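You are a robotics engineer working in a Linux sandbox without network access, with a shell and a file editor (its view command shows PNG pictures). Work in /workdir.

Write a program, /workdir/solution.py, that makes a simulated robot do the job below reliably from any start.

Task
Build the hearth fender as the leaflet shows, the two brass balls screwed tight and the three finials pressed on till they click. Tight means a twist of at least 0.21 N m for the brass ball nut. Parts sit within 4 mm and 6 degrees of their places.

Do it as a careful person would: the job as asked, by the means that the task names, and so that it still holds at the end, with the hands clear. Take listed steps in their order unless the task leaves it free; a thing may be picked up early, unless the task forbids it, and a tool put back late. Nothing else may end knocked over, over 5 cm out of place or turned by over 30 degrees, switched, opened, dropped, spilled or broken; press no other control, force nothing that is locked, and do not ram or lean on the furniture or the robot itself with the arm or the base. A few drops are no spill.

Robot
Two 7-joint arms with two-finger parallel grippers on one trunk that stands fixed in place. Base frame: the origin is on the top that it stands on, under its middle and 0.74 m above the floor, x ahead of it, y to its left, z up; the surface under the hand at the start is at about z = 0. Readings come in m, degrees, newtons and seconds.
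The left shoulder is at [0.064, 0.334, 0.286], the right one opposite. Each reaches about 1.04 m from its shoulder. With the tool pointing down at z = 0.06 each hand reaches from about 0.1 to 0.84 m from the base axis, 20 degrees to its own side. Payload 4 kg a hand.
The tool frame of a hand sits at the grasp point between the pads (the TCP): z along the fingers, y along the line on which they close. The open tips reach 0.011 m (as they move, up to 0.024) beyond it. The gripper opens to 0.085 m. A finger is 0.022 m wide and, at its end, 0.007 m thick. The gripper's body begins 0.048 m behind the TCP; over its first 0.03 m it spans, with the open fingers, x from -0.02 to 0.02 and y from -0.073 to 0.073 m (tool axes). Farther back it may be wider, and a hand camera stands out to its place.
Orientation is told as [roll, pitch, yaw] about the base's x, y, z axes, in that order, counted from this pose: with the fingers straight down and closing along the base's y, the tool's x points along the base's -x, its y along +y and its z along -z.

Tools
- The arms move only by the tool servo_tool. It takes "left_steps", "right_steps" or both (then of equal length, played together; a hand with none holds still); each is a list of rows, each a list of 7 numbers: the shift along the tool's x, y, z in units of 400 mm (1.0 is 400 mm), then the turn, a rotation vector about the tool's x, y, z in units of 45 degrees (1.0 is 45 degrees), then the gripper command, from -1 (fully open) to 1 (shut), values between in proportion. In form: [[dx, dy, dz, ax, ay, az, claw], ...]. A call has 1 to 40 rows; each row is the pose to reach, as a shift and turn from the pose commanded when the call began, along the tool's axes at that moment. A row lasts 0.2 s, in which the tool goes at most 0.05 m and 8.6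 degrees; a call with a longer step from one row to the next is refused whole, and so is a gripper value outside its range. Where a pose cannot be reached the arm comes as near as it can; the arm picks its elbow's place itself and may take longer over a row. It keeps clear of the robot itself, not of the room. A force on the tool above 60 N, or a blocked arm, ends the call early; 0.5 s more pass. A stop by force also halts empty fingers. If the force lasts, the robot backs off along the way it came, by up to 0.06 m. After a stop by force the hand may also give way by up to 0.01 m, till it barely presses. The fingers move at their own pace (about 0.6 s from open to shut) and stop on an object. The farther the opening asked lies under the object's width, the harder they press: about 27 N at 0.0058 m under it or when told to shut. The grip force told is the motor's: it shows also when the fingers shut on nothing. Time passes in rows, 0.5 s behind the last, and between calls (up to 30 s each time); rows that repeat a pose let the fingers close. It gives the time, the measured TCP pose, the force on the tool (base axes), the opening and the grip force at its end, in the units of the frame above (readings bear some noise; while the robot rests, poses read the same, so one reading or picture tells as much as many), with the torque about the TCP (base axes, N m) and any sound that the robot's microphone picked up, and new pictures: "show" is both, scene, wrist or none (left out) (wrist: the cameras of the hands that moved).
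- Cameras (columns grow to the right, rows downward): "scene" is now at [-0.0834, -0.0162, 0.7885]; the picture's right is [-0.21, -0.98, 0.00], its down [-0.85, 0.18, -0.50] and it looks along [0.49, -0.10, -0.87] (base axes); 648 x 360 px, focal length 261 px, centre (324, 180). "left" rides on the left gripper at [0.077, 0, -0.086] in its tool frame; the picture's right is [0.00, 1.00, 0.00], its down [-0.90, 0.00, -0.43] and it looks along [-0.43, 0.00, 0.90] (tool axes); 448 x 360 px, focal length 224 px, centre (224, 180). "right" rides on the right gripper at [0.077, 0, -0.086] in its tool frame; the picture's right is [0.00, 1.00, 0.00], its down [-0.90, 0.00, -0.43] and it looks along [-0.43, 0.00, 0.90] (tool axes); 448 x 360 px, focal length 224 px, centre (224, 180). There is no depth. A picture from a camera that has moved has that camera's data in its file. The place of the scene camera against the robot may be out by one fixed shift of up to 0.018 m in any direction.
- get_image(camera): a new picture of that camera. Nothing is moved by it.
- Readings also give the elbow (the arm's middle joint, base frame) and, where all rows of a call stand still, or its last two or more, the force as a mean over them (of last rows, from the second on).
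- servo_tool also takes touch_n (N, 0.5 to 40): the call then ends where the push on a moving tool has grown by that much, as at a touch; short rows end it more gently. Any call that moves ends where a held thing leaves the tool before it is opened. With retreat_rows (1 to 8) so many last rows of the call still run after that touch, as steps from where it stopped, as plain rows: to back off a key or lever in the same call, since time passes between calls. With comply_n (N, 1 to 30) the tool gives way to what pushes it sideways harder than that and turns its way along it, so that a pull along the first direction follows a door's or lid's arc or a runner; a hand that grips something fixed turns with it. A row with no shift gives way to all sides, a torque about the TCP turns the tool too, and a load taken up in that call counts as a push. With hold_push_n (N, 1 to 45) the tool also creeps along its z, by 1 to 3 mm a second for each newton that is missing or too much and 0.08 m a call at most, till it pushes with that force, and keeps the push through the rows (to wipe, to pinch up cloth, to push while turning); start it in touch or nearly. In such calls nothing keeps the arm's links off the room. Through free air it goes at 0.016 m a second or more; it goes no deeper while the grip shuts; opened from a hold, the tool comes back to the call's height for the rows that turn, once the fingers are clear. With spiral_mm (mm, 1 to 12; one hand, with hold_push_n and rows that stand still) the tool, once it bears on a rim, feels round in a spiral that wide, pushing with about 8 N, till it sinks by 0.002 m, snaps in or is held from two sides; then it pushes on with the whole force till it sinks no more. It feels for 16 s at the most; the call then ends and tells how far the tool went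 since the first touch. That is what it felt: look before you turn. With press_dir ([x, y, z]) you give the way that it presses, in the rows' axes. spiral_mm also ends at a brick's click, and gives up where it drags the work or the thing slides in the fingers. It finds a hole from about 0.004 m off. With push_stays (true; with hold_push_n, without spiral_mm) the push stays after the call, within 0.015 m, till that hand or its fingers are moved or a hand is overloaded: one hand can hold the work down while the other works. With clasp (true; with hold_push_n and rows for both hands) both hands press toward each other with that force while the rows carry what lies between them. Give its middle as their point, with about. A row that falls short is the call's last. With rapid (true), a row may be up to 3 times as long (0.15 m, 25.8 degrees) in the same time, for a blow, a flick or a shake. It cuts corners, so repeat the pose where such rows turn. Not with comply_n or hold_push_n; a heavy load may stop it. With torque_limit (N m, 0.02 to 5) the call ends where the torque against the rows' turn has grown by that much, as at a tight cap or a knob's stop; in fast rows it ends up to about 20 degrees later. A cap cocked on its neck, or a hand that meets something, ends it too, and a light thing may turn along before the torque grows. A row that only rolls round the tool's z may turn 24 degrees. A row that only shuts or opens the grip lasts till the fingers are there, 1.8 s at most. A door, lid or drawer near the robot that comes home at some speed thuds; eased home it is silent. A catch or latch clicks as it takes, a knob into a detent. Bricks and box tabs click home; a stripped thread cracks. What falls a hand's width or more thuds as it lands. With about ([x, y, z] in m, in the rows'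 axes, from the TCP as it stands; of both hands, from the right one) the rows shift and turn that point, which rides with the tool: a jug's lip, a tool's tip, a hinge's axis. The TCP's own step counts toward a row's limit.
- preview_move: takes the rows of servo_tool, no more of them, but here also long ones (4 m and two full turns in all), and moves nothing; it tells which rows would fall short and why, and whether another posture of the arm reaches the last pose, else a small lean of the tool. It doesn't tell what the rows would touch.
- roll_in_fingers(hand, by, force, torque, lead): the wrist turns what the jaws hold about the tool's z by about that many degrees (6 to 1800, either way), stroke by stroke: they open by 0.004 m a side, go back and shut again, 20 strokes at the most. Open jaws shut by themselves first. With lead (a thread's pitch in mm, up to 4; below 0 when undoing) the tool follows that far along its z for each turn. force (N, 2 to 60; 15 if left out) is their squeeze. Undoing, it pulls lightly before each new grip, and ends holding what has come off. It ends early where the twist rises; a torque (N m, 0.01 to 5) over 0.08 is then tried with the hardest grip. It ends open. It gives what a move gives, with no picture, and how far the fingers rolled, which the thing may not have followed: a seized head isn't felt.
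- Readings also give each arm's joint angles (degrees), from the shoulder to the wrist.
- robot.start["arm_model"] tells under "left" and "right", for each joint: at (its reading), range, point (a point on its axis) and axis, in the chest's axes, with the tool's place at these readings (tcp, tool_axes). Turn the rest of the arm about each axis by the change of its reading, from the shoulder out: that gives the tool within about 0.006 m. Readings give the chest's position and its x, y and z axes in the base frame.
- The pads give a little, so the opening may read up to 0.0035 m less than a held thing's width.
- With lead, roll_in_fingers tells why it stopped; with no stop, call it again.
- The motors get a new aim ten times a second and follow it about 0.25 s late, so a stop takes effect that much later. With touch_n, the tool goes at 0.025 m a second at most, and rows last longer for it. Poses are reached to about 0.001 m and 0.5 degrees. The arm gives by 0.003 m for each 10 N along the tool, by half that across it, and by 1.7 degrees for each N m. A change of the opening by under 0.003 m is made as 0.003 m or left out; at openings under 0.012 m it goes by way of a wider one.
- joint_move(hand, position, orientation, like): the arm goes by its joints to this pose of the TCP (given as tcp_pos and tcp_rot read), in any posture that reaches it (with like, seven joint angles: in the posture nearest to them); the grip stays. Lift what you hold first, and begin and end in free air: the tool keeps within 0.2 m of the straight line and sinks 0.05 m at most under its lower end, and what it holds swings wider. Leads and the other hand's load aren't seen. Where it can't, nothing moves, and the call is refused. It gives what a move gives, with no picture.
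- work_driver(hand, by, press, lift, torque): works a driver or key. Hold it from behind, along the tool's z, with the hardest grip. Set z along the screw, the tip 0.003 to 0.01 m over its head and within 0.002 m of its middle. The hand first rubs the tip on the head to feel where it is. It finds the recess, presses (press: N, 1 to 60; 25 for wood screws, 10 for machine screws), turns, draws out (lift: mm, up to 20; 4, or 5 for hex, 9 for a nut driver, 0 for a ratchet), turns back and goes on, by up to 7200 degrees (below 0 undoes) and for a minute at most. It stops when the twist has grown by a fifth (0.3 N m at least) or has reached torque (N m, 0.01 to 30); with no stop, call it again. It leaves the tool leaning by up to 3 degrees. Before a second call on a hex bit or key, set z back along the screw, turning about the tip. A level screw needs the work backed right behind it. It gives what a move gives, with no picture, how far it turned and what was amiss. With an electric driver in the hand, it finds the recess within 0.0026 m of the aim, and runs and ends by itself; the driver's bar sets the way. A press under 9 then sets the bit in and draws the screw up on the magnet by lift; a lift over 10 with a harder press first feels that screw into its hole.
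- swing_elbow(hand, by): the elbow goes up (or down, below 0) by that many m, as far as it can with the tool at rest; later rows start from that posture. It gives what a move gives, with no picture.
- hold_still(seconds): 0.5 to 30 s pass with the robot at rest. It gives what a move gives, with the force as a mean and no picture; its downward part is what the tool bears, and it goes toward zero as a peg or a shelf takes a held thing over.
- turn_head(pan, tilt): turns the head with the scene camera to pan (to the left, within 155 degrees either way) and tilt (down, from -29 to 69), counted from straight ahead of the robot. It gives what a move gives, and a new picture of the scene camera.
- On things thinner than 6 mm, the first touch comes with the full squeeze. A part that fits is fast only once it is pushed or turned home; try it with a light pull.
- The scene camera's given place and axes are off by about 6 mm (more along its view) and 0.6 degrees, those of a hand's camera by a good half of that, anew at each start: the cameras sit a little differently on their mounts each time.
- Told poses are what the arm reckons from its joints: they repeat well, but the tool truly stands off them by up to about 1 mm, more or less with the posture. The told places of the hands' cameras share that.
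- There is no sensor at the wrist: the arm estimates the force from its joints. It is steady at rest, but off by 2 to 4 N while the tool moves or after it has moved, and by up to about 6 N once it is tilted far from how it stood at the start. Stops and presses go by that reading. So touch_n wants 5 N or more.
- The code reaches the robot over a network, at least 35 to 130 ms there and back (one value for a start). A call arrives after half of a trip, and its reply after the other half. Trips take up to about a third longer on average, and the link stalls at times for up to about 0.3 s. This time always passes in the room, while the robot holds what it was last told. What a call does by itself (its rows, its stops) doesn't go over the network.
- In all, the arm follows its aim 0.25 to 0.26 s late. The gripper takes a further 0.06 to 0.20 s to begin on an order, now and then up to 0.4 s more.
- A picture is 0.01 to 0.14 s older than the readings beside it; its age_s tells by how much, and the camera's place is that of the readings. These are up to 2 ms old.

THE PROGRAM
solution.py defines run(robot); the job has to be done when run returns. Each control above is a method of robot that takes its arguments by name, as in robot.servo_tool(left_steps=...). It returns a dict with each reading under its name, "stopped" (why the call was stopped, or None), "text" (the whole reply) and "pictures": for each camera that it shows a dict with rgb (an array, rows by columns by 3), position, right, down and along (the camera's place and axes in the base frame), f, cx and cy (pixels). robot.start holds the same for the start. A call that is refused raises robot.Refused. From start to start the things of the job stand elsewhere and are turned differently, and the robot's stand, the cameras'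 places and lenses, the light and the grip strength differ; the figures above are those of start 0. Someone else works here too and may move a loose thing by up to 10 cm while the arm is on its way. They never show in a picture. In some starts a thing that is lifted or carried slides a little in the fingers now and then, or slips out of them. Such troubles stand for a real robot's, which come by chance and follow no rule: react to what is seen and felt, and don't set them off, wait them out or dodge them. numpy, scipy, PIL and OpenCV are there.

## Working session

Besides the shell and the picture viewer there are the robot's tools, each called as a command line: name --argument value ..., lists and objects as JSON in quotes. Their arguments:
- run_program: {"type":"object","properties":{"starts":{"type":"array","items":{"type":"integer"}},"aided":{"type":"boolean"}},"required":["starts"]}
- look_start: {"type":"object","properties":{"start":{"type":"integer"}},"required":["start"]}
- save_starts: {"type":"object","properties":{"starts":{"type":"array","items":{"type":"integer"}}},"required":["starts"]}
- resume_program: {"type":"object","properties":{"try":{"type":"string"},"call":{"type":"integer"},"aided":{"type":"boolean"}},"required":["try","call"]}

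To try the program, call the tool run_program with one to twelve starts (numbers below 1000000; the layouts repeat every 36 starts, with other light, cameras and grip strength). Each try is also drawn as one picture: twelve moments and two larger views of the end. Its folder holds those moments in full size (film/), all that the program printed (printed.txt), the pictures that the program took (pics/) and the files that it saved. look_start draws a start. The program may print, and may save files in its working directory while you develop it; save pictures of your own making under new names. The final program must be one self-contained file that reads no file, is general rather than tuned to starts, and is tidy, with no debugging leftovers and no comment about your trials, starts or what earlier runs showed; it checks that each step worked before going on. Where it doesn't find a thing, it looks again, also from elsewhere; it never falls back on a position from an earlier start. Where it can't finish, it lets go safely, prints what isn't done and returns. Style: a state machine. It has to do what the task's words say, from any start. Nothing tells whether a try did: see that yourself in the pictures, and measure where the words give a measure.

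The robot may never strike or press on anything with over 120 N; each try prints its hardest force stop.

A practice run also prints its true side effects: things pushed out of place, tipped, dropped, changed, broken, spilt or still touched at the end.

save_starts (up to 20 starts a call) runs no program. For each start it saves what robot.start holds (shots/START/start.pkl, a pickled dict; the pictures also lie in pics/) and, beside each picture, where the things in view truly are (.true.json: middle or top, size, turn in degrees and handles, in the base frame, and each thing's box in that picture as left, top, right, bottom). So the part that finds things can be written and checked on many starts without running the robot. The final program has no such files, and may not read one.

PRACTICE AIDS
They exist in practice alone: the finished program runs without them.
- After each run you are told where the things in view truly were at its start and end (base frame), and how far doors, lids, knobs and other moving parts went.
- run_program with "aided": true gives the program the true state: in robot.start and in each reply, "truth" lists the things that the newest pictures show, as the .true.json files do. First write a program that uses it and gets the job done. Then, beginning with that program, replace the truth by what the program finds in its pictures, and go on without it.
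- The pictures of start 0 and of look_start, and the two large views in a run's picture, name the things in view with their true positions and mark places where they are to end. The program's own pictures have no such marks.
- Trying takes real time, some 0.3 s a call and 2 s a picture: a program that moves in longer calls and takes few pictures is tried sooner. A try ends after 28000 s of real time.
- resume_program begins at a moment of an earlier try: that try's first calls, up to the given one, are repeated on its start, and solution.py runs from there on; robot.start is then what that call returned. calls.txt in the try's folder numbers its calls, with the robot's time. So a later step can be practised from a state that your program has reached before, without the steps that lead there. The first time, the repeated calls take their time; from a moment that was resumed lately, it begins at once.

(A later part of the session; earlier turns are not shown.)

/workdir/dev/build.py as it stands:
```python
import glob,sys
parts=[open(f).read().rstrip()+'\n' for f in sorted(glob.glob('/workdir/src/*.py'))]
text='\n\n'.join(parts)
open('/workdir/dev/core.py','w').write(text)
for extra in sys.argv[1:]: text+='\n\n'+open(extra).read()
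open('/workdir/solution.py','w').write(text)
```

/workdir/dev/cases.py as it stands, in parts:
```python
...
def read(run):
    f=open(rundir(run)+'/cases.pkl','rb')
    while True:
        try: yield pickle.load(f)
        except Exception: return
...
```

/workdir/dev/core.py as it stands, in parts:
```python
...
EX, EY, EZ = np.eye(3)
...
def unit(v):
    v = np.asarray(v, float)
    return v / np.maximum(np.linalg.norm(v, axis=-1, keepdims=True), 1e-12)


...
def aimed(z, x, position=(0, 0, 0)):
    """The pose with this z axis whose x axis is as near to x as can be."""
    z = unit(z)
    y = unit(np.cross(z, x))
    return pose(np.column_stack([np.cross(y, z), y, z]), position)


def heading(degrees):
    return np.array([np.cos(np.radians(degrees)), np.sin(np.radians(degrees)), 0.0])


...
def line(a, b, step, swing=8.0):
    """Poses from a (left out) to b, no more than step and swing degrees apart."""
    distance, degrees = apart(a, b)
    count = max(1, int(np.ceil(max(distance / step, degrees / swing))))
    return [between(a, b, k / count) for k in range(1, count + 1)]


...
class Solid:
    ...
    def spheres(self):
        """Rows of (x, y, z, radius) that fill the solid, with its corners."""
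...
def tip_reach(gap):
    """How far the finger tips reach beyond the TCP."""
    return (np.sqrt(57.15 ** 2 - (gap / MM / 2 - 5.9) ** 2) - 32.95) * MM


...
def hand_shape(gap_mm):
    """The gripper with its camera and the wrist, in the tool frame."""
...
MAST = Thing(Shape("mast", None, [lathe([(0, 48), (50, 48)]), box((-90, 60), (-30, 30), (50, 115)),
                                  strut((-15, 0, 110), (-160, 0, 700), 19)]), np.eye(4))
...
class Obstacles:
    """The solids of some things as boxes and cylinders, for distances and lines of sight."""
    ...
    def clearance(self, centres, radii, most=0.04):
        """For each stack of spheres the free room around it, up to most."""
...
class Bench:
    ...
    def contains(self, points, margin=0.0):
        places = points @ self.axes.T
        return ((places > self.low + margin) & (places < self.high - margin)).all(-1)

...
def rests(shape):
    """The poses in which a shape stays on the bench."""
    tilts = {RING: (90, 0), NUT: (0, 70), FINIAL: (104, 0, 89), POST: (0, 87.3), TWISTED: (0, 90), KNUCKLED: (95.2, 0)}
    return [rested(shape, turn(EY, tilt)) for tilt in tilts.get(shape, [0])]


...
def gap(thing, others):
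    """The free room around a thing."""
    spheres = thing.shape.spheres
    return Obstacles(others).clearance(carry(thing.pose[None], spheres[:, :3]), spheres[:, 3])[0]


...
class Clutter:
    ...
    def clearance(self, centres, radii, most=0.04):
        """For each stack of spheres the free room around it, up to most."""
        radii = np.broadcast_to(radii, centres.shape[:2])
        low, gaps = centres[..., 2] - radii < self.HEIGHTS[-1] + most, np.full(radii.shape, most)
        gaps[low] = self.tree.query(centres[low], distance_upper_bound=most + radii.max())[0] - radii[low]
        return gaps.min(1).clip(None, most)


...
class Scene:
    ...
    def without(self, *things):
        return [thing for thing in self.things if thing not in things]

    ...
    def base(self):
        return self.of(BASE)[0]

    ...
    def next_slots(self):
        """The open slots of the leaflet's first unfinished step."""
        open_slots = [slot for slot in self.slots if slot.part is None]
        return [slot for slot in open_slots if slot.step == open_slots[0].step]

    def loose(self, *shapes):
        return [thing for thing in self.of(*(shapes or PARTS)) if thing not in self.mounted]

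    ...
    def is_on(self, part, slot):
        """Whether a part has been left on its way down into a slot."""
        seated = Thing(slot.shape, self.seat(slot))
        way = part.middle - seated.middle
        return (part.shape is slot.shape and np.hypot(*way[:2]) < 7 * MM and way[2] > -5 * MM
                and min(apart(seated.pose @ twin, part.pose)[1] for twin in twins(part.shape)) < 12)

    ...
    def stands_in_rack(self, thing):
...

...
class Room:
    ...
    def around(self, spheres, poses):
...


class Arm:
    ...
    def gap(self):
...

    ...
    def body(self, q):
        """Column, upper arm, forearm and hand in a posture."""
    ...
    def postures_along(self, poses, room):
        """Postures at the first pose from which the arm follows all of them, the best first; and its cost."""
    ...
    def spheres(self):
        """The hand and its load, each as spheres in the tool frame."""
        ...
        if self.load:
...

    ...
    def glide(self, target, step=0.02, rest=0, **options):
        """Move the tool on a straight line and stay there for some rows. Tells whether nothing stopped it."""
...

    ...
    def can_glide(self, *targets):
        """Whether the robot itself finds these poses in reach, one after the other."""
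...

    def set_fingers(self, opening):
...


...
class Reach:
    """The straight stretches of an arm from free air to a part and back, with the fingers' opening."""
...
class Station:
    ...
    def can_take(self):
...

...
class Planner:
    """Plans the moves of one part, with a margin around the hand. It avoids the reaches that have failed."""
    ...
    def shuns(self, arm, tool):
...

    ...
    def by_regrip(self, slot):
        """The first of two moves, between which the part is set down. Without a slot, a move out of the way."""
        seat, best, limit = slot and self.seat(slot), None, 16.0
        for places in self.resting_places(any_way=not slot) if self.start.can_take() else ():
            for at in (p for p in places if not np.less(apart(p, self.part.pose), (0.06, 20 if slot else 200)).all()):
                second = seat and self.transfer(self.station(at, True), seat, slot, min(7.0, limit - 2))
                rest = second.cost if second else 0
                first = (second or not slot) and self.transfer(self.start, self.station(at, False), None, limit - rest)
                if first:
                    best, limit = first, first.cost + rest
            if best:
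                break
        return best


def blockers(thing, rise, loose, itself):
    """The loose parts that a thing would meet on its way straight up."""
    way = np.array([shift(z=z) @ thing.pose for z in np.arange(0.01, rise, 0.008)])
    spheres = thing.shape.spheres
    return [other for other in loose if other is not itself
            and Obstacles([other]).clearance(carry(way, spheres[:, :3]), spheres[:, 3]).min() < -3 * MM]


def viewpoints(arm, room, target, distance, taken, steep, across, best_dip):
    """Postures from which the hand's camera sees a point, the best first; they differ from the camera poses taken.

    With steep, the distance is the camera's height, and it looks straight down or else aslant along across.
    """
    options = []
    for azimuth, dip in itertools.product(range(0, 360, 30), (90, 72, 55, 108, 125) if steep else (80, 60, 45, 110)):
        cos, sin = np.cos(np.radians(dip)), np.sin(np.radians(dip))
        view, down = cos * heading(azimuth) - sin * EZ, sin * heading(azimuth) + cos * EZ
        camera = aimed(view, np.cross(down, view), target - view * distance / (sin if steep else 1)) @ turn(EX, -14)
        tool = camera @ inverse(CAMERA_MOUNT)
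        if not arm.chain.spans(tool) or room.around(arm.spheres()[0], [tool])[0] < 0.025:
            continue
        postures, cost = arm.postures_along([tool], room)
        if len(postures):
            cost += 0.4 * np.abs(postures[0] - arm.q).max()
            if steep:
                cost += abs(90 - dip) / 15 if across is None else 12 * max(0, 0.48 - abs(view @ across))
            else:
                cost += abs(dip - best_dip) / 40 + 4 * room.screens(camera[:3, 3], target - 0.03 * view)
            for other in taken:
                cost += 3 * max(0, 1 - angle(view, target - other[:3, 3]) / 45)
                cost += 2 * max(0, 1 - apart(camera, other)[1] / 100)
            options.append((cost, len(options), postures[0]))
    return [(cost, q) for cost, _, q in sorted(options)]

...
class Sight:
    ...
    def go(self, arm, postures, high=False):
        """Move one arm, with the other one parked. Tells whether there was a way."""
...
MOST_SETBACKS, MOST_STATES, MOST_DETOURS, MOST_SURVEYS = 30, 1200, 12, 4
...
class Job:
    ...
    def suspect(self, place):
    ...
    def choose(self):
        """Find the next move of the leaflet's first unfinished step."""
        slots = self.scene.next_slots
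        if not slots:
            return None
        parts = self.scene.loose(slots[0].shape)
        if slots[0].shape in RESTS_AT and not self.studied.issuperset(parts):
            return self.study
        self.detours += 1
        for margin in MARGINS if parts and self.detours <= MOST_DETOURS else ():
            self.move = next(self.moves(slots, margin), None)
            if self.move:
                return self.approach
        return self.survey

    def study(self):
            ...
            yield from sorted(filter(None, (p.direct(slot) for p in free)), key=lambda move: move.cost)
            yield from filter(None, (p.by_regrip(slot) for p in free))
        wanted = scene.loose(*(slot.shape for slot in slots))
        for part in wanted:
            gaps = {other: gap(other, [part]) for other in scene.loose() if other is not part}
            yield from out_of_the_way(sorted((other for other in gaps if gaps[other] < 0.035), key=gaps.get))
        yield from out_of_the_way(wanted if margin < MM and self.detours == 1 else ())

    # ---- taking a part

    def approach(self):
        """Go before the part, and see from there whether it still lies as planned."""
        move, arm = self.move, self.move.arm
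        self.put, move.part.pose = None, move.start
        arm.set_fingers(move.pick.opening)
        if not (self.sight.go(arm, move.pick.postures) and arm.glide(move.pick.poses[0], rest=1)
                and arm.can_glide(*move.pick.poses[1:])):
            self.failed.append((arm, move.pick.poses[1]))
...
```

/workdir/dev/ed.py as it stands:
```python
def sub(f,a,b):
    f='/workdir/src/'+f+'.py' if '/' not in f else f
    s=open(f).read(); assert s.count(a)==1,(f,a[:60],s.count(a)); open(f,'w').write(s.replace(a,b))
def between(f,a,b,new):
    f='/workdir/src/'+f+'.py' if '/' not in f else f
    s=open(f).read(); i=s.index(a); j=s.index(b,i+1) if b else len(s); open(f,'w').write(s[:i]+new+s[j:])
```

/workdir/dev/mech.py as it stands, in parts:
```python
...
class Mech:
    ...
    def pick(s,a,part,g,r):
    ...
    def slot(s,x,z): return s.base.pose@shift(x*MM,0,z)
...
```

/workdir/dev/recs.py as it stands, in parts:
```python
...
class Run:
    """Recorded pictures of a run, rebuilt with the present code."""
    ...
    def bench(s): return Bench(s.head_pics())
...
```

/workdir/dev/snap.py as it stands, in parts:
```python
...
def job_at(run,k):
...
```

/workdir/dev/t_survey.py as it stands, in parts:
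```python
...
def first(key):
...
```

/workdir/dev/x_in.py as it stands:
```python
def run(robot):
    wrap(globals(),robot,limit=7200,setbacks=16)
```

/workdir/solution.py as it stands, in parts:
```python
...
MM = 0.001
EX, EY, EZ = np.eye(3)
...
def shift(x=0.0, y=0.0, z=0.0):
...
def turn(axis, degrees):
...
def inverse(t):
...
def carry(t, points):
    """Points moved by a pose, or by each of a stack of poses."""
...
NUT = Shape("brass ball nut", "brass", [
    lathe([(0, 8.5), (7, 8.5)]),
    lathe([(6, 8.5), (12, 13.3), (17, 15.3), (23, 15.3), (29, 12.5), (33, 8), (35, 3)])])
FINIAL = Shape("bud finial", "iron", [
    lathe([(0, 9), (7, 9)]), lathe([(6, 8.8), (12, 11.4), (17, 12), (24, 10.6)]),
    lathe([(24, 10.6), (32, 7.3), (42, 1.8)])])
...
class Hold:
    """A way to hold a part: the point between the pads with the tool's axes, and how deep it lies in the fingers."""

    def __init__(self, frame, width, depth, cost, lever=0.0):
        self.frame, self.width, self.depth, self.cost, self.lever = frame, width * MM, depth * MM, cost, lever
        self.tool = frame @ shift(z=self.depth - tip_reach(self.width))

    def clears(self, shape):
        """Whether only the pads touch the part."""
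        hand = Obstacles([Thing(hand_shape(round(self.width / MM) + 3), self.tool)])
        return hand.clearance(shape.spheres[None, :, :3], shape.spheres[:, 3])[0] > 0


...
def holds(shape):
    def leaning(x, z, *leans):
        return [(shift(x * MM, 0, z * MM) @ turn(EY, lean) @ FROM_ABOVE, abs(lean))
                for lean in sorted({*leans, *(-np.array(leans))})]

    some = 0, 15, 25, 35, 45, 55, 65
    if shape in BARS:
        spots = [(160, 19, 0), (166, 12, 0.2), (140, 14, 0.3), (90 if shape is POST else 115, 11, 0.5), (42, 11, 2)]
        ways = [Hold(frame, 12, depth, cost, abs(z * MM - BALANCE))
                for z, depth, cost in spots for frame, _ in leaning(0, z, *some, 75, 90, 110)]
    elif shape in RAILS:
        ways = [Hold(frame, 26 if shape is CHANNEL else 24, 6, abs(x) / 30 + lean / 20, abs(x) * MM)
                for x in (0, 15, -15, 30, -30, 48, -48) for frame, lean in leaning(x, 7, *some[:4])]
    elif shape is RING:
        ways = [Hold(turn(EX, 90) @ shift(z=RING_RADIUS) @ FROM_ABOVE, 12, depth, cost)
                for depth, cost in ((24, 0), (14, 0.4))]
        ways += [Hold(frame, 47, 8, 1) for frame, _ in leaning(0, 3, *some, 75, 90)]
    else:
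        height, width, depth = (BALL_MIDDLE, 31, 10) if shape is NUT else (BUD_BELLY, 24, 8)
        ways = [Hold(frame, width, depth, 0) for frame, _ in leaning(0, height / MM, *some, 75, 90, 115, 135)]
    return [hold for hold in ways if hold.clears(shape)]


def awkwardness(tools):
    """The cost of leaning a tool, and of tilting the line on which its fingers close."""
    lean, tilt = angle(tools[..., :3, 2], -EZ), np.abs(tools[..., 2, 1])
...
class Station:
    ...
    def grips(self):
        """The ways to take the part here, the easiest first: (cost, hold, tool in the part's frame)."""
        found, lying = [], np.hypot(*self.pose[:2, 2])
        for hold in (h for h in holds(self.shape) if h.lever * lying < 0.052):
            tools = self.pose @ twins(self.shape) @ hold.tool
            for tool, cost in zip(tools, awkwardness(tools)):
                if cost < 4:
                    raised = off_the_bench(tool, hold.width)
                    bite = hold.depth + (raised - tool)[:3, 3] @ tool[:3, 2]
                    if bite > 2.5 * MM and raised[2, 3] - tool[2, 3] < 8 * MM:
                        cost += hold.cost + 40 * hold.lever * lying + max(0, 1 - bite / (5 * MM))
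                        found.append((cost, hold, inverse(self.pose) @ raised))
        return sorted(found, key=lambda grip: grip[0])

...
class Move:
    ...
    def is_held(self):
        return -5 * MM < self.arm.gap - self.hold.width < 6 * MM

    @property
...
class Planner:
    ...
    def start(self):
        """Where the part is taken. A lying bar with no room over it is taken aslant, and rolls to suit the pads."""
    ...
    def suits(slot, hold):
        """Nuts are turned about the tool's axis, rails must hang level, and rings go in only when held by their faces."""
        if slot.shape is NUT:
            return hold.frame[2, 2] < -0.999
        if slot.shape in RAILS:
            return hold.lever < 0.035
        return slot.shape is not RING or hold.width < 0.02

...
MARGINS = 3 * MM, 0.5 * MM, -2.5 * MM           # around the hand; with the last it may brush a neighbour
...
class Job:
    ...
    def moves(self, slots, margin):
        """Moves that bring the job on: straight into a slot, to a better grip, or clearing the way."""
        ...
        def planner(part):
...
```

```bash
cd /workdir && cat > /tmp/w/e1.py <<'EOF'
import sys; sys.path[:0]=['/workdir/dev']
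from ed import *
sub('f_plans','''    """A way to hold a part: the point between the pads with the tool's axes, and how deep it lies in the fingers."""

    def __init__(self, frame, width, depth, cost, lever=0.0):
        self.frame, self.width, self.depth, self.cost, self.lever = frame, width * MM, depth * MM, cost, lever
''','''    """A way to hold a part: the point between the pads with the tool's axes, and how deep it lies in the fingers.

    A part that is taken askew may swing round between the pads, till it is only as wide as it is thick.
    """

    def __init__(self, frame, width, depth, cost, lever=0.0, thick=None):
        self.frame, self.width, self.depth, self.cost, self.lever = frame, width * MM, depth * MM, cost, lever
        self.is_askew, self.narrowest = thick is not None, (thick or width) * MM
''')
sub('f_plans','''*some, 75, 90, 115, 135)]
''','''*some, 75, 90, 115, 135)]
        for skew, (frame, _) in itertools.product((30, -30, 60, -60, 90), leaning(0, 0, 45, 65, 90, 115, 135)):
            frame = shift(z=height) @ turn(EX, skew) @ frame
            span = carry(inverse(frame), shape.vertices)[:, 1]
            ways.append(Hold(frame @ shift(y=span.min() + np.ptp(span) / 2), np.ptp(span) / MM, depth, 2, thick=width))
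''')
sub('f_plans','''        for hold in (h for h in holds(self.shape) if h.lever * lying < 0.052):
''','''        may_skew = lying > 0.7 and self.planner.margin < MM
        for hold in (h for h in holds(self.shape) if h.lever * lying < 0.052 and (may_skew or not h.is_askew)):
''')
sub('f_plans','''        return -5 * MM < self.arm.gap - self.hold.width < 6 * MM
''','''        return self.hold.narrowest - 5 * MM < self.arm.gap < self.hold.width + 6 * MM
''')
sub('f_plans','''        if slot.shape is NUT:
            return hold.frame[2, 2] < -0.999
''','''        if hold.is_askew:
            return False
        if slot.shape is NUT:
            return hold.frame[2, 2] < -0.999
''')
EOF
python3 /tmp/w/e1.py && cp solution.py /tmp/w/solution_024.py && python3 dev/build.py dev/rec.py dev/x_in.py && cat > /tmp/w/d4.py <<'EOF'
import sys,time; sys.path[:0]=['/workdir/dev','/tmp/w']
from snap import *
np.set_printoptions(precision=3,suppress=True,linewidth=150)
job=job_at(sys.argv[1],int(sys.argv[2])); sc=job.scene; slots=sc.next_slots
job.detours=1
for margin in MARGINS:
    t=time.process_time(); m=next(job.moves(slots,margin),None)
    print(margin,'%.1fs'%(time.process_time()-t),m and (m.arm.side,m.hold.is_askew,m.hold.width,m.pick.opening,m.pick.poses[1][:3,2],m.pick.poses[1][:3,1],m.start[:3,2],m.goal[:3,3],m.goal[:3,2],m.cost))
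print([len(holds(s)) for s in (NUT,FINIAL)],sorted({round(h.width*1000) for h in holds(FINIAL)}),sorted({round(h.width*1000) for h in holds(NUT)}))
EOF
python3 /tmp/w/d4.py 024_start217 -1; python3 /tmp/w/d4.py 024_start238 -1
```

```text
0.003 0.1s None
0.0005 5.1s ('left', True, np.float64(0.04177306695894643), np.float64(0.06577306695894643), array([ 0.116,  0.078, -0.99 ]), array([-0.738,  0.674, -0.033]), array([ 0.362, -0.9  , -0.242]), array([0.165, 0.018, 0.016]), array([ 0.485, -0.84 , -0.242]), np.float64(4.031314861098837))
-0.0025 5.6s ('left', True, np.float64(0.04177306695894643), np.float64(0.06577306695894643), array([ 0.116,  0.078, -0.99 ]), array([-0.738,  0.674, -0.033]), array([ 0.362, -0.9  , -0.242]), array([0.165, 0.018, 0.016]), array([ 0.485, -0.84 , -0.242]), np.float64(4.031314861098837))
[71, 51] [24, 42] [31, 33, 35, 37]
0.003 0.1s None
0.0005 3.4s ('right', True, np.float64(0.04177306695894643), np.float64(0.06577306695894643), array([-0.521,  0.447, -0.728]), array([-0.692, -0.72 ,  0.054]), array([ 0.239,  0.969, -0.062]), array([ 0.51 , -0.018,  0.016]), array([-0.485,  0.84 , -0.242]), np.float64(5.445678071507227))
-0.0025 4.0s ('right', True, np.float64(0.04177306695894643), np.float64(0.06577306695894643), array([-0.521,  0.447, -0.728]), array([-0.692, -0.72 ,  0.054]), array([ 0.239,  0.969, -0.062]), array([ 0.51 , -0.018,  0.016]), array([-0.485,  0.84 , -0.242]), np.float64(5.445678071507227))
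[71, 51] [24, 42] [31, 33, 35, 37]
```

```bash
cd /workdir && cat > /tmp/w/e2.py <<'EOF'
import sys; sys.path[:0]=['/workdir/dev']
from ed import *
sub('f_plans','''            span = carry(inverse(frame), shape.vertices)[:, 1]
''','''            span = carry(inverse(frame), shape.spheres[:, :3])[:, 1] + np.outer((-1, 1), shape.spheres[:, 3])
''')
EOF
python3 /tmp/w/e2.py && python3 dev/build.py dev/rec.py dev/x_in.py; python3 /tmp/w/d4.py 024_start217 -1; python3 /tmp/w/d4.py 024_start238 -1
cat > /tmp/w/mc1.py <<'EOF'
"""Parts that have rolled against something: is there a move?"""
import sys,time; sys.path[:0]=['/workdir/dev','/tmp/w']
from snap import *
np.set_printoptions(precision=3,suppress=True,linewidth=150)
run,name,count=sys.argv[1],sys.argv[2],int(sys.argv[3]); shape=SH[name]
R=Run(run,upto=12)
for k in range(len(R.snaps))[::-1]:
    job=job_at(run,k); sc=job.scene
    if sc.next_slots and sc.next_slots[0].shape is shape and sc.loose(shape): break
slots=sc.next_slots; part=sc.loose(shape)[0]
for p in sc.loose(shape)[1:]: sc.things.remove(p)
rng=np.random.default_rng(int(run[-3:])); others=sc.without(part)
solid=others+[MAST]+[a.body(a.q)[0] for a in job.arms]+list(sc.bench.walls)
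lying=[r for r in rests(shape) if abs(r[2,2])<0.8]
ok=0;n=0
while n<count:
    p=sc.base.middle*(1,1,0)+np.append(rng.normal(0,0.12,2),0); d=heading(rng.uniform(0,360))
    at=turn(EZ,rng.uniform(0,360))@lying[rng.integers(len(lying))]
    part.pose=shift(*p)@at
    if gap(part,solid)<0.005 or not sc.bench.contains(p,0.02): continue
    for step in range(250):
        part.pose=shift(*d*0.001)@part.pose
        if gap(part,solid)<0.0005: break
    else: continue
    if not sc.bench.contains(part.middle,0.0): continue
    n+=1; job.detours=1; t=time.process_time()
    for margin in MARGINS:
        m=next(job.moves(slots,margin),None)
        if m: break
    near=min(solid,key=lambda o:gap(part,[o])).shape.name
    print(run,name,part.middle,near,'%.0fs'%(time.process_time()-t),'NONE' if not m else '%.1f %s %s %.0f'%(margin*1000,'slot' if m.slot else 'aside','askew' if m.hold.is_askew else '',m.hold.width*1000),flush=True)
EOF
nproc; for r in 218 223 226 227; do python3 /tmp/w/mc1.py 024_start$r "bud finial" 12 > /tmp/w/mc_f$r.txt 2>&1 & done; wait; cat /tmp/w/mc_f*.txt | cut -c10-
```

```text
0.003 0.1s None
0.0005 5.9s ('left', True, np.float64(0.04287883832488648), np.float64(0.06687883832488647), array([ 0.116,  0.078, -0.99 ]), array([-0.738,  0.674, -0.033]), array([ 0.362, -0.9  , -0.242]), array([0.165, 0.018, 0.016]), array([ 0.485, -0.84 , -0.242]), np.float64(4.035304965099245))
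-0.0025 6.1s ('left', True, np.float64(0.04287883832488648), np.float64(0.06687883832488647), array([ 0.116,  0.078, -0.99 ]), array([-0.738,  0.674, -0.033]), array([ 0.362, -0.9  , -0.242]), array([0.165, 0.018, 0.016]), array([ 0.485, -0.84 , -0.242]), np.float64(4.035304965099245))
[71, 71] [24, 35, 42, 43] [31, 33, 35, 37]
0.003 0.1s None
0.0005 3.5s ('right', True, np.float64(0.04287883832488648), np.float64(0.06687883832488647), array([-0.521,  0.447, -0.728]), array([-0.692, -0.72 ,  0.054]), array([ 0.239,  0.969, -0.062]), array([ 0.51 , -0.018,  0.016]), array([-0.485,  0.84 , -0.242]), np.float64(5.470010514902646))
-0.0025 4.1s ('right', True, np.float64(0.04287883832488648), np.float64(0.06687883832488647), array([-0.521,  0.447, -0.728]), array([-0.692, -0.72 ,  0.054]), array([ 0.239,  0.969, -0.062]), array([ 0.51 , -0.018,  0.016]), array([-0.485,  0.84 , -0.242]), np.float64(5.470010514902646))
[71, 71] [24, 35, 42, 43] [31, 33, 35, 37]
2
218 bud finial [ 0.533 -0.471  0.012] leaflet 11s 0.5 aside askew 43
218 bud finial [ 0.297 -0.228  0.012] fender base 11s 0.5 aside askew 43
218 bud finial [ 0.443 -0.261  0.012] fender base 9s 3.0 aside  24
218 bud finial [ 0.411 -0.318  0.011] fender base 9s 0.5 aside askew 43
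218 bud finial [ 0.087 -0.265  0.012] link 9s 0.5 aside askew 35
218 bud finial [ 0.533 -0.329  0.011] leaflet 10s 0.5 aside askew 35
218 bud finial [ 0.301 -0.046  0.011] bar block 9s 3.0 aside  24
218 bud finial [ 0.529 -0.238  0.011] leaflet 10s 0.5 aside askew 35
218 bud finial [ 0.417 -0.291  0.012] fender base 10s 0.5 aside askew 35
218 bud finial [ 0.298 -0.066  0.012] bar block 1s 3.0 slot  24
218 bud finial [ 0.341 -0.3    0.011] fender base 3s NONE
218 bud finial [ 0.239 -0.457  0.012] ring block 10s 0.5 aside askew 35
223 bud finial [0.392 0.041 0.012] fender base 7s 0.5 aside askew 43
223 bud finial [ 0.066 -0.02   0.012] mast 11s 0.5 aside askew 43
223 bud finial [ 0.432 -0.049  0.011] fender base 8s 0.5 aside askew 43
223 bud finial [0.324 0.004 0.011] fender base 9s -2.5 aside askew 43
223 bud finial [0.531 0.119 0.011] leaflet 5s 3.0 aside  24
223 bud finial [ 0.442 -0.016  0.011] fender base 7s 0.5 aside askew 43
223 bud finial [ 0.425 -0.002  0.012] fender base 9s 0.5 aside askew 42
223 bud finial [0.528 0.045 0.012] leaflet 1s 3.0 slot  24
223 bud finial [0.398 0.097 0.012] fender base 3s -2.5 slot  24
223 bud finial [ 0.535 -0.127  0.012] leaflet 9s 0.5 aside askew 43
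223 bud finial [0.33  0.206 0.012] fender base 4s NONE
223 bud finial [0.07  0.007 0.011] mast 2s NONE
226 bud finial [0.549 0.351 0.012] leaflet 6s 3.0 aside  24
226 bud finial [0.542 0.043 0.011] leaflet 9s 0.5 aside askew 43
226 bud finial [0.323 0.51  0.011] bar block 9s -2.5 aside askew 43
226 bud finial [0.323 0.155 0.011] fender base 4s NONE
226 bud finial [0.397 0.303 0.011] fender base 6s 0.5 aside  24
226 bud finial [0.385 0.11  0.011] fender base 3s NONE
226 bud finial [ 0.07  -0.01   0.012] mast 1s NONE
226 bud finial [0.051 0.047 0.012] mast 7s 0.5 aside askew 43
226 bud finial [0.386 0.333 0.011] fender base 6s 3.0 aside  24
226 bud finial [0.448 0.268 0.011] fender base 6s 3.0 aside  24
226 bud finial [0.436 0.23  0.012] fender base 7s 3.0 aside  24
226 bud finial [0.269 0.07  0.012] fender base 8s 0.5 aside askew 43
227 bud finial [ 0.53  -0.166  0.012] leaflet 8s 0.5 aside askew 43
227 bud finial [ 0.304 -0.228  0.012] fender base 1s 0.5 slot  24
227 bud finial [ 0.301 -0.167  0.012] fender base 10s -2.5 aside askew 43
227 bud finial [ 0.382 -0.2    0.011] fender base 8s 0.5 aside askew 35
227 bud finial [ 0.307 -0.464  0.011] ring block 8s -2.5 aside askew 43
227 bud finial [ 0.526 -0.104  0.012] leaflet 1s 3.0 slot  24
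227 bud finial [ 0.123 -0.332  0.012] link 1s NONE
227 bud finial [0.407 0.138 0.011] bar block 10s 0.5 aside askew 43
227 bud finial [ 0.313 -0.414  0.011] ring block 7s 0.5 aside askew 35
227 bud finial [ 0.377 -0.08   0.012] fender base 10s 0.5 aside askew 43
227 bud finial [ 0.533 -0.231  0.012] leaflet 10s 0.5 aside askew 43
227 bud finial [ 0.537 -0.022  0.012] leaflet 15s 0.5 aside askew 43
```

```bash
cd /workdir && cat > /tmp/w/e3.py <<'EOF'
import sys; sys.path[:0]=['/workdir/dev']
from ed import *
sub('f_plans','''                if first:
                    best, limit = first, first.cost + rest
            if best:
                break
        return best
''','''                if first:
                    best, limit = first, first.cost + rest
            if best:
                break
        return best

    def ways_out(self):
        """The shifts along which the part can slide, those that end with most room first."""
        part, room, found = self.part, self.rooms[self.arms[0]], []
        spheres = part.shape.spheres
        centres = carry(part.pose, spheres[:, :3])
        for way in map(heading, range(0, 360, 15)):
            slide = (0.045 + ((part.middle - centres) @ way).max()) * way
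            stations = centres + np.linspace(0, 1, 12)[:, None, None] * slide
            free = np.min([solids.clearance(stations, spheres[:, 3])
                           for solids in (room.things, room.body, room.column, self.scene.clutter)], 0)
            if free.min() > min(free[0], 0) - 2 * MM and self.scene.bench.contains(part.middle + slide, 0.06):
                found.append((-free[-1], len(found), slide))
        return [slide for _, _, slide in sorted(found)]

    def behind(self, way):
        """Tool poses with the shut finger tips just behind the part, the easiest for a push first."""
        corners, side = carry(self.part.pose, self.part.shape.vertices), np.cross(EZ, way)
        tips = np.array(list(itertools.product((-11 * MM, 11 * MM), (-7 * MM, 7 * MM), [tip_reach(0)])))
        axes = [-EZ] + [slope * heading(k) - EZ for slope in (0.45, 1, 1.7) for k in range(0, 360, 45)]
        for share, axis, x in itertools.product((0.25, 0.55), axes, (side, -side, way, -way)):
            tool = aimed(axis, x)
            ends = carry(tool, tips)
            place = (((corners @ way).min() - (ends @ way).max() - 4 * MM) * way
                     + (self.part.middle - ends.mean(0)) @ side * side
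                     + (corners[:, 2].min() + share * np.ptp(corners[:, 2]) - ends[:, 2].min()) * EZ)
            yield shift(*place) @ tool

    def shove(self):
        """A reach with shut fingers that pushes the part out of a corner."""
        hand, itself = hand_shape(0).spheres, Obstacles([self.part])
        for slide in self.ways_out():
            for tool, arm in itertools.product(self.behind(unit(slide)), self.arms):
                room, end = self.rooms[arm], shift(*slide) @ tool
                poses = [tool @ shift(z=-0.05), tool, end, end @ shift(z=-0.05)]
                way = poses[:1] + [p for a, b in zip(poses, poses[1:]) for p in line(a, b, 0.017)]
                if (all(map(arm.chain.spans, poses)) and not self.shuns(arm, tool)
                        and itself.clearance(carry(np.array(way[:4]), hand[:, :3]), hand[:, 3]).min() > 0
                        and room.around(hand, way).min() > self.margin):
                    postures, cost = arm.postures_along(way[::3] + way[-1:], room)
                    if len(postures):
                        return Reach(arm, poses, postures, 0, cost)
        return None
''')
sub('h_job','''            if self.move:
                return self.approach
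        return self.survey
''','''            if self.move:
                return self.approach
        return self.shove if parts and self.detours <= MOST_DETOURS else self.survey
''')
sub('h_job','''    # ---- taking a part
''','''    def shove(self):
        """Push a part that no grip gets at out of its corner."""
        scene, slots = self.scene, self.scene.next_slots
        for part in scene.loose(*(slot.shape for slot in slots)):
            planner = Planner(scene, self.arms, part, self.failed, MARGINS[1])
            is_cornered = not (planner.start.can_take() or scene.stands_in_rack(part)
                               or any(scene.is_on(part, slot) for slot in slots))
            push = is_cornered and planner.shove()
            if push:
                arm, (before, behind, end, _) = push.arm, push.poses
                self.failed.append((arm, behind))
                arm.set_fingers(0)
                if self.sight.go(arm, push.postures) and arm.glide(before, rest=1) and arm.can_glide(behind, end):
                    if arm.glide(behind, 0.005, rest=1, touch_n=10):
                        arm.glide(end, 0.004, touch_n=10)
                    arm.glide(arm.tool @ shift(z=-0.05), 0.01, touch_n=15)
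                    self.suspect(carry(end @ inverse(behind), part.middle))
                return self.look_again
        return self.survey

    # ---- taking a part
''')
EOF
python3 /tmp/w/e3.py && python3 dev/build.py dev/rec.py dev/x_in.py && python3 - <<'EOF'
s=open('/tmp/w/mc1.py').read()
s=s.replace("    near=min(","""    if not m:
        P=Planner(sc,job.arms,part,[],MARGINS[1]); push=P.shove()
        print('   can_take',P.start.can_take(),'ways',len(P.ways_out()),'shove',push and (push.arm.side,push.poses[1][:3,3],push.poses[1][:3,2],(push.poses[2]-push.poses[1])[:3,3]),'rel',carry(inverse(sc.base.pose),part.middle))
    if m and len(sys.argv)>4: continue
    near=min(""")
s=s.replace("        m=next(job.moves(slots,margin),None)\n","        m=next(job.moves(slots,margin),None) if len(sys.argv)<5 else Planner(sc,job.arms,part,[],margin).start.can_take()\n")
open('/tmp/w/mc1.py','w').write(s)
EOF
for r in 218 223 226 227; do python3 /tmp/w/mc1.py 024_start$r "bud finial" 40 q > /tmp/w/mc_f$r.txt 2>&1 & done; wait; cat /tmp/w/mc_f*.txt | sed 's/array//g; s/024_start//' | cut -c1-200
```

```text
   can_take False ways 10 shove ('left', ([ 0.337, -0.259,  0.032]), ([ 0.5  , -0.5  , -0.707]), ([-0.016, -0.059,  0.   ])) rel [0.019 0.037 0.011]
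218 bud finial [ 0.341 -0.3    0.011] fender base 22s NONE
   can_take False ways 10 shove ('right', ([ 0.417, -0.363,  0.033]), ([-0.41 ,  0.   , -0.912]), ([0.   , 0.065, 0.   ])) rel [-0.013 -0.029  0.011]
218 bud finial [ 0.408 -0.331  0.011] fender base 26s NONE
   can_take False ways 14 shove None rel [-0.023  0.257  0.012]
218 bud finial [ 0.122 -0.342  0.012] link 14s NONE
   can_take False ways 9 shove ('left', ([ 0.341, -0.377,  0.033]), ([ 0.41 ,  0.   , -0.912]), ([0.   , 0.066, 0.   ])) rel [-0.027  0.028  0.011]
218 bud finial [ 0.35  -0.345  0.011] fender base 23s NONE
   can_take False ways 13 shove ('left', ([ 0.143, -0.292,  0.032]), ([-0.609, -0.609, -0.507]), ([-0.045,  0.045,  0.   ])) rel [0.036 0.274 0.011]
218 bud finial [ 0.105 -0.283  0.011] link 13s NONE
   can_take False ways 14 shove None rel [-0.006  0.253  0.011]
218 bud finial [ 0.126 -0.325  0.011] link 15s NONE
   can_take False ways 13 shove ('left', ([ 0.336, -0.273,  0.032]), ([ 0.5  , -0.5  , -0.707]), ([-0.015, -0.055,  0.   ])) rel [0.009 0.037 0.011]
218 bud finial [ 0.341 -0.31   0.011] fender base 22s NONE
   can_take False ways 5 shove None rel [0.143 0.031 0.012]
223 bud finial [0.33  0.206 0.012] fender base 17s NONE
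   can_take False ways 14 shove ('left', ([ 0.064, -0.036,  0.032]), ([-0.5  ,  0.5  , -0.707]), ([0.034, 0.058, 0.   ])) rel [-0.057  0.289  0.011]
223 bud finial [0.07  0.007 0.011] mast 7s NONE
   can_take False ways 10 shove ('left', ([0.32 , 0.017, 0.033]), ([ 0.41 ,  0.   , -0.912]), ([0.   , 0.065, 0.   ])) rel [-0.015  0.03   0.011]
223 bud finial [0.33  0.048 0.011] fender base 33s NONE
   can_take False ways 13 shove ('left', ([ 0.045, -0.06 ,  0.032]), ([-0.609,  0.609, -0.507]), ([0.048, 0.048, 0.   ])) rel [-0.084  0.302  0.011]
223 bud finial [ 0.057 -0.019  0.011] mast 6s NONE
   can_take False ways 7 shove ('left', ([ 0.32 , -0.026,  0.04 ]), ([ 0.41 ,  0.   , -0.912]), ([0.   , 0.068, 0.   ])) rel [-0.056  0.03   0.012]
223 bud finial [0.329 0.007 0.012] fender base 29s NONE
   can_take False ways 8 shove None rel [-0.064 -0.048  0.012]
223 bud finial [ 0.407 -0.002  0.012] fender base 28s NONE
   can_take False ways 9 shove ('right', ([0.306, 0.123, 0.031]), ([ 0.707,  0.   , -0.707]), ([0.   , 0.066, 0.   ])) rel [ 0.019 -0.028  0.011]
226 bud finial [0.323 0.155 0.011] fender base 28s NONE
   can_take False ways 7 shove ('left', ([0.389, 0.087, 0.041]), ([-0.41 ,  0.   , -0.912]), ([0.015, 0.055, 0.   ])) rel [0.06  0.037 0.011]
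226 bud finial [0.385 0.11  0.011] fender base 22s NONE
   can_take False ways 14 shove ('left', ([ 0.066, -0.039,  0.031]), ([-0.5  ,  0.5  , -0.707]), ([0.041, 0.041, 0.   ])) rel [ 0.2   -0.27   0.012]
226 bud finial [ 0.07  -0.01   0.012] mast 5s NONE
   can_take False ways 7 shove ('right', ([0.308, 0.094, 0.04 ]), ([ 0.41 ,  0.   , -0.912]), ([-0.015,  0.055,  0.   ])) rel [ 0.059 -0.037  0.012]
226 bud finial [0.311 0.116 0.012] fender base 15s NONE
   can_take False ways 12 shove ('right', ([0.022, 0.072, 0.03 ]), ([-0.5  , -0.5  , -0.707]), ([ 0.065, -0.017,  0.   ])) rel [ 0.141 -0.298  0.012]
226 bud finial [0.045 0.05  0.012] mast 12s NONE
   can_take False ways 14 shove ('left', ([0.058, 0.246, 0.028]), ([ 0.   ,  0.707, -0.707]), ([0.057, 0.   , 0.   ])) rel [-0.073 -0.272  0.011]
226 bud finial [0.085 0.262 0.011] link 12s NONE
   can_take False ways 14 shove None rel [ 0.114 -0.215  0.012]
227 bud finial [ 0.123 -0.332  0.012] link 15s NONE
   can_take False ways 8 shove ('right', ([ 0.283, -0.356,  0.038]), ([ 0.   ,  0.707, -0.707]), ([ 0.032, -0.055,  0.   ])) rel [ 0.139 -0.038  0.011]
227 bud finial [ 0.298 -0.365  0.011] fender base 10s NONE
   can_take False ways 13 shove None rel [ 0.12  -0.214  0.011]
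227 bud finial [ 0.123 -0.339  0.011] link 15s NONE
   can_take False ways 13 shove ('left', ([ 0.117, -0.268,  0.033]), ([-0.29 , -0.29 , -0.912]), ([ 0.029, -0.05 ,  0.   ])) rel [ 0.077 -0.217  0.012]
227 bud finial [ 0.122 -0.295  0.012] link 16s NONE
   can_take False ways 6 shove None rel [-0.167 -0.069  0.011]
227 bud finial [ 0.281 -0.057  0.011] bar block 20s NONE
   can_take False ways 13 shove ('left', ([ 0.537, -0.201,  0.039]), ([ 0.41 ,  0.   , -0.912]), ([-0.017,  0.064,  0.   ])) rel [-0.07   0.192  0.012]
227 bud finial [ 0.537 -0.166  0.012] leaflet 20s NONE
```

```bash
cd /workdir && cat dev/rec.py | cut -c1-220; cat dev/x_t1.py
```

```text
"""Development wrapper: records every call, logs states and fits, saves overlays."""
import pickle,time,os,sys,traceback,gzip,json
import numpy as np, cv2
def wrap(G,robot,**opt):
    from builtins import print
    log=open('log.txt','w'); rec=open('rec.pkl','wb'); n=[0]; t0=time.time()
    def L(*a): print(*a,file=log,flush=True)
    def r3(v,k=4): return np.round(np.asarray(v,float),k).tolist()
    if opt.get('before'):
        for k,c,a,r in opt['before']: pickle.dump((c,a,r) if k else r,rec); n[0]=k
    else: pickle.dump(robot.start,rec)
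    G['LOG']=L
    Link=G['Link']; ask=Link.ask; state={}
    def ask2(self,control,**k):
        n[0]+=1
        try: r=ask(self,control,**k)
        except self.refused as e:
            L('  #%d'%n[0],control,'REFUSED',str(e)[:200]); pickle.dump((control,k,str(e)),rec); raise
        pickle.dump((control,k,dict(r)),rec); rec.flush()
        if r.get('truth'): state['truth']=r['truth']
        side=k.get('hand') or k.get('camera') or ('left' if 'left_steps' in k else 'right')
        ex=' / '.join(l for l in r['text'].split('\n') if not l.startswith(('left','right','time','chest','head','picture')))
        ex=ex.replace('the force on the tool changed by as much as was asked','TOUCH').replace("; the commanded pose now lies on the row's line, as far along as the tool got",'')[:200]
        if control=='get_image': L('  #%d pic'%n[0],side)
        elif side+'_tcp_pos' in r and control!='turn_head':
            L('  #%d'%n[0],control[:5],side[0],'t%.0f'%r['time'],r[side+'_tcp_pos'],r[side+'_tcp_rot'],'F',r[side+'_contact_force'],'g',r[side+'_finger_gap'],{a:b for a,b in k.items() if a in('touch_n','hold_push_n','spi
        elif 'fall short' in r['text']: L('  #%d'%n[0],control,ex)
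        return r
    Link.ask=ask2
    Pic=G['Picture']; init=Pic.__init__
    def init2(self,*a,**k): init(self,*a,**k); self.n=n[0]
    Pic.__init__=init2
    os.makedirs('ov',exist_ok=True); cv2.setNumThreads(1); G['print']=lambda *a:L('PRINT',*a)
    import tempfile,functools
    def spill(a):
        m=np.memmap(tempfile.TemporaryFile(dir='/tmp'),a.dtype,'w+',shape=a.shape); m[:]=a; return np.asarray(m)
    def spill_all(d):
        m=spill(np.stack(list(d.values()))); return dict(zip(d,m))
    for nm,how in(('colour',spill),('tones',spill_all)):
        prop=functools.cached_property(lambda self,f=getattr(Pic,nm).func,how=how:how(f(self))); prop.__set_name__(Pic,nm); setattr(Pic,nm,prop)
    def overlay(tag,p,things,others):
        im=cv2.resize(np.uint8(255*(p.rgb/255)**0.7),None,fx=2,fy=2,interpolation=cv2.INTER_CUBIC)
        for t in things:
            o=G['Outline'](t,p,G['Obstacles']([x for x in (*things,*others) if x is not t]))
            for (u,v),k in zip((p.project(G['carry'](t.pose,o.points))+0.5)*2-0.5,o.outer):
                cv2.circle(im,(int(u*4),int(v*4)),2,(255,0,0) if k else (0,255,0),-1,shift=2)
        cv2.imwrite('ov/%04d_%s.jpg'%(p.n,tag),im[:,:,::-1])
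    def terr(t):
        c=[np.array(x['centre']) for x in state.get('truth',[]) if t.shape.name in x['name']]
        return '' if not c else 'err '+str(r3(min((t.middle-x for x in c),key=np.linalg.norm)*1000,1))
    def desc(t): return '%s %s z%s %.2f'%(t.shape.name,r3(t.middle,3),r3(t.pose[:3,2],2),t.score)
    def delta(a,b): d=G['inverse'](a)@b; return '%s %s'%(r3(d[:3,3]*1000,1),r3(np.degrees(G['rotvec'](d[:3,:3])),1))
    Job,Sight,Scene=G['Job'],G['Sight'],G['Scene']
    def snapshot(job,name):
        s=job.scene
        if s and s.things:
            pickle.dump(dict(n=n[0],name=name,things=[(t.shape.name,t.pose,t.score) for t in s.things],slots=[s.things.index(x.part) if x.part else None for x in s.slots],
                clutter=np.float32(s.clutter.points),bench=(s.bench.axes,s.bench.low,s.bench.high,len(s.bench.walls)),cams={a.side:(a.camera.error,a.camera.bench_colour()) for a in job.arms},out=[a.side for a in job.sigh
    for name in 'begin survey choose study approach grip lift bring put_aside align insert thread withdraw screw unscrew click set_down tip_over release verify recover look_again'.split():
        def make(name,f):
            def g(self):
                L('==',name,'cpu %.0f real %.0f'%(time.process_time(),time.time()-t0))
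                state['job']=self
                if time.time()-t0>opt.get('limit',2400) or state.get('setbacks',0)>opt.get('setbacks',8): raise TimeoutError('dev limit')
                if name=='choose':
                    snapshot(self,name)
                    if opt.get('stop') and opt['stop'](self): return None
                if name=='approach': planned=self.move.part.pose
                looked=bool(self.suspects)
                try: r=f(self)
                except G['Setback'] as e: L('!! SETBACK',e); state['setbacks']=state.get('setbacks',0)+1; raise
                finally:
                    if name=='approach' and 'pic' in state:
                        t=self.move.part; p=state.pop('pic'); overlay('pre',p,[t],self.scene.things)
                        L('  pre',desc(t),'support',r3(G['support']([t],p,self.scene.things),2),'like',r3(G['likeness'](t,[p],self.scene.things),2),'moved',delta(planned,t.pose),terr(t),r3(list(G['kind_evidence'](t,[p],s
                if (name=='survey' or name=='look_again' and looked) and self.scene:
                    for t in self.scene.without(*self.scene.mounted): L('   ',desc(t))
                    L('    clutter',len(self.scene.clutter.points),'cams',[delta(np.eye(4),a.camera.error) for a in self.arms])
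                if name=='choose' and r==self.approach:
                    m=self.move; L('  move',desc(m.part),m.arm.side,'to',('slot %d'%self.scene.slots.index(m.slot)) if m.slot else r3(m.goal[:3,3],3),'cost %.1f'%m.cost,'grip',r3(m.grip[:3,3],3),'lean %.0f'%G['angle'](m.
                    state.pop('pic',None)
                if name=='bring' and self.put: L('  put lean %.0f cost %.1f'%(G['angle'](self.put.poses[1][:3,2],[0,0,-1]),self.put.cost))
                if name in('insert','click','screw') and self.move.arm.load: L('  height %.1f'%(self.height()*1000))
                return r
            return g
        if hasattr(Job,name): setattr(Job,name,make(name,getattr(Job,name)))
    def patch(cls,name):
        def deco(g):
            f=getattr(cls,name); setattr(cls,name,lambda self,*a,**k:g(f,self,*a,**k))
        return deco
    @patch(Sight,'picture')
    def _(f,self,*a,**k): state['pic']=p=f(self,*a,**k); return p
    def true_off(arm):
        h=arm.held; c=[x for x in state.get('truth',[]) if h.shape.name in x['name']]
        if not c: return None,None
        x=min(c,key=lambda x:np.linalg.norm(h.middle-x['centre']))
        if np.linalg.norm(h.middle-x['centre'])>0.06: return None,None
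        return arm.tool[:3,:3].T@(x['centre']-h.middle),x
    def note(arm,tag):
        e,x=true_off(arm)
        if e is not None: L('  TRUE',tag,arm.load.shape.name,'in tool',r3(e*1000,1),'tilt',x['tilt'],'believed %.0f'%G['angle'](arm.held.pose[:3,2],[0,0,1]),'gap',arm.gap)
        return e
    def keep(kind,arm,p,**more):
        s=state['job'].scene
        pickle.dump(dict(kind=kind,n=p.n,side=arm.side,tool=arm.tool,gap=arm.gap,load=arm.load and (arm.load.shape.name,arm.load.pose),truth=state.get('truth'),
            things=[(t.shape.name,t.pose) for t in s.things],slots=[s.things.index(x.part) if x.part else None for x in s.slots],q=[a.q for a in state['job'].arms],
            error=arm.camera.error,colour=arm.camera.bench_colour(),**more),cases); cases.flush()
    cases=open('cases.pkl','wb')
    @patch(Sight,'fit_load')
    def _(f,self,arm,p):
        keep('load',arm,p); e=note(arm,'side')
        if opt.get('true_load') and e is not None and np.hypot(e[0],e[2])>0.004:
            L('  AID: load corrected'); sh=arm.load.shape; mid=G['carry'](arm.load.pose,sh.middle); ax=arm.load.pose[:3,2]
            across=np.cross([0,1,0],ax); lever=mid@ax
            if sh in G['BARS'] and abs(lever)>0.02: arm.load.pose=G['shift'](*ax*(e@ax))@G['turn']([0,1,0],np.degrees(e@across/lever))@arm.load.pose
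            else: arm.load.pose=G['shift'](e[0],0,e[2])@arm.load.pose
        a=arm.load.pose; s=f(self,arm,p); h=arm.held; overlay('load',p,[h],self.scene.things)
        L('  load','mid',r3((G['carry'](arm.load.pose,h.shape.middle)-G['carry'](a,h.shape.middle))*1000,1),'rot',r3(np.degrees(G['rotvec'](arm.load.pose[:3,:3]@a[:3,:3].T)),1),terr(h)); return s
    if opt.get('true_load'):
        for nm in('lift','release','screw','click'):
            def make2(nm,f):
                def g(self):
                    arm=self.move.arm; keep('before '+nm,arm,self.sight.picture(arm)); note(arm,'before '+nm); r=f(self)
                    if nm=='lift': keep('lifted',arm,self.sight.picture(arm)); note(arm,'lifted')
                    return r
                return g
            setattr(Job,nm,make2(nm,getattr(Job,nm)))
    @patch(Sight,'watch_fender')
    def _(f,self,arm,p,guides):
        keep('fender',arm,p); note(arm,'over'); a=self.scene.base.pose; s=f(self,arm,p,guides); others=self.scene.without(*guides)+[arm.held]; overlay('fender',p,guides+[arm.held],others)
        L('  fender',s,r3(G['support'](guides,p,others),2),delta(a,self.scene.base.pose),terr(self.scene.base)); return s
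    @patch(Scene,'sits')
    def _(f,self,slot,pics,**k):
        s=f(self,slot,pics,**k); overlay('sits',pics[-1],[slot.part],self.things); keep('sits',state['job'].arms[0],pics[0],pics=[p.n for p in pics],slot=self.slots.index(slot),errors=[a.camera.error for a in state['job'
        L('  sits',self.slots.index(slot),s,r3(G['likeness'](slot.part,pics,self.things),2),terr(slot.part)); return s
    try: opt.get('make',Job)(robot).run()
    except TimeoutError: L('DEV LIMIT'); print('dev limit')
    except Exception:
        L(traceback.format_exc()); print(traceback.format_exc()[-400:])
    import resource
    s=state['job'].scene; print('placed',sum(x.part is not None for x in s.slots) if s else 0,'setbacks',state.get('setbacks',0),end=' ')
    print('cpu %.0f real %.0f calls %d mem %d'%(time.process_time(),time.time()-t0,n[0],resource.getrusage(0).ru_maxrss/1024))
def run(robot):
    import sys; sys.path.insert(0,'/workdir/dev')
    import res,core
    def hook(job):
        def insert():
            arm,move=job.move.arm,job.move; L=core.LOG
            for k,peck in enumerate([(0,0,0),(2.2,0,0),(-2.2,0,0),(0,2.2,0),(0,-2.2,0),(0,0,1),(1.5,1.5,-0.7),(0,0,-1),(-1.5,-1.5,0)]):
                arm.glide(job.over(move.entry+3*MM,peck),0.004,rest=1)
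                arm.glide(job.over(-9*MM,peck),0.003,touch_n=8)
                hs=['%.1f'%(job.height()*1000)]; centre=job.over(0,peck)[:3,3]
                radii=[2,3,4,5,6,7,8]
                while radii and job.height()>3*MM:
                    h=job.height(); arm.circle(8,centre,radii[0]*MM); hs.append('r%g:%.1f'%(radii[0],job.height()*1000))
                    if job.height()>h-4*MM: radii.pop(0)
                    else:
                        radii=[2,3,4,5,6,7,8]
                        arm.glide(job.over(job.height()))
                        arm.glide(job.over(-9*MM),0.003,touch_n=8); hs.append('d:%.1f'%(job.height()*1000))
                L('TRIAL',peck,*hs); print('TRIAL',peck,*hs)
                arm.glide(job.over(job.height()),rest=1)
                while job.height()<move.entry and move.is_held:
                    arm.glide(job.over(job.height()+0.02),0.002,comply_n=3)
                arm.glide(job.over(move.entry+10*MM),0.004,rest=1)
                if not move.is_held: print('slipped'); break
                job.look_at_load()
            return None
        job.insert=insert; job.finish=lambda:None
    res.resume(robot,'016_start68',274,hook)
```

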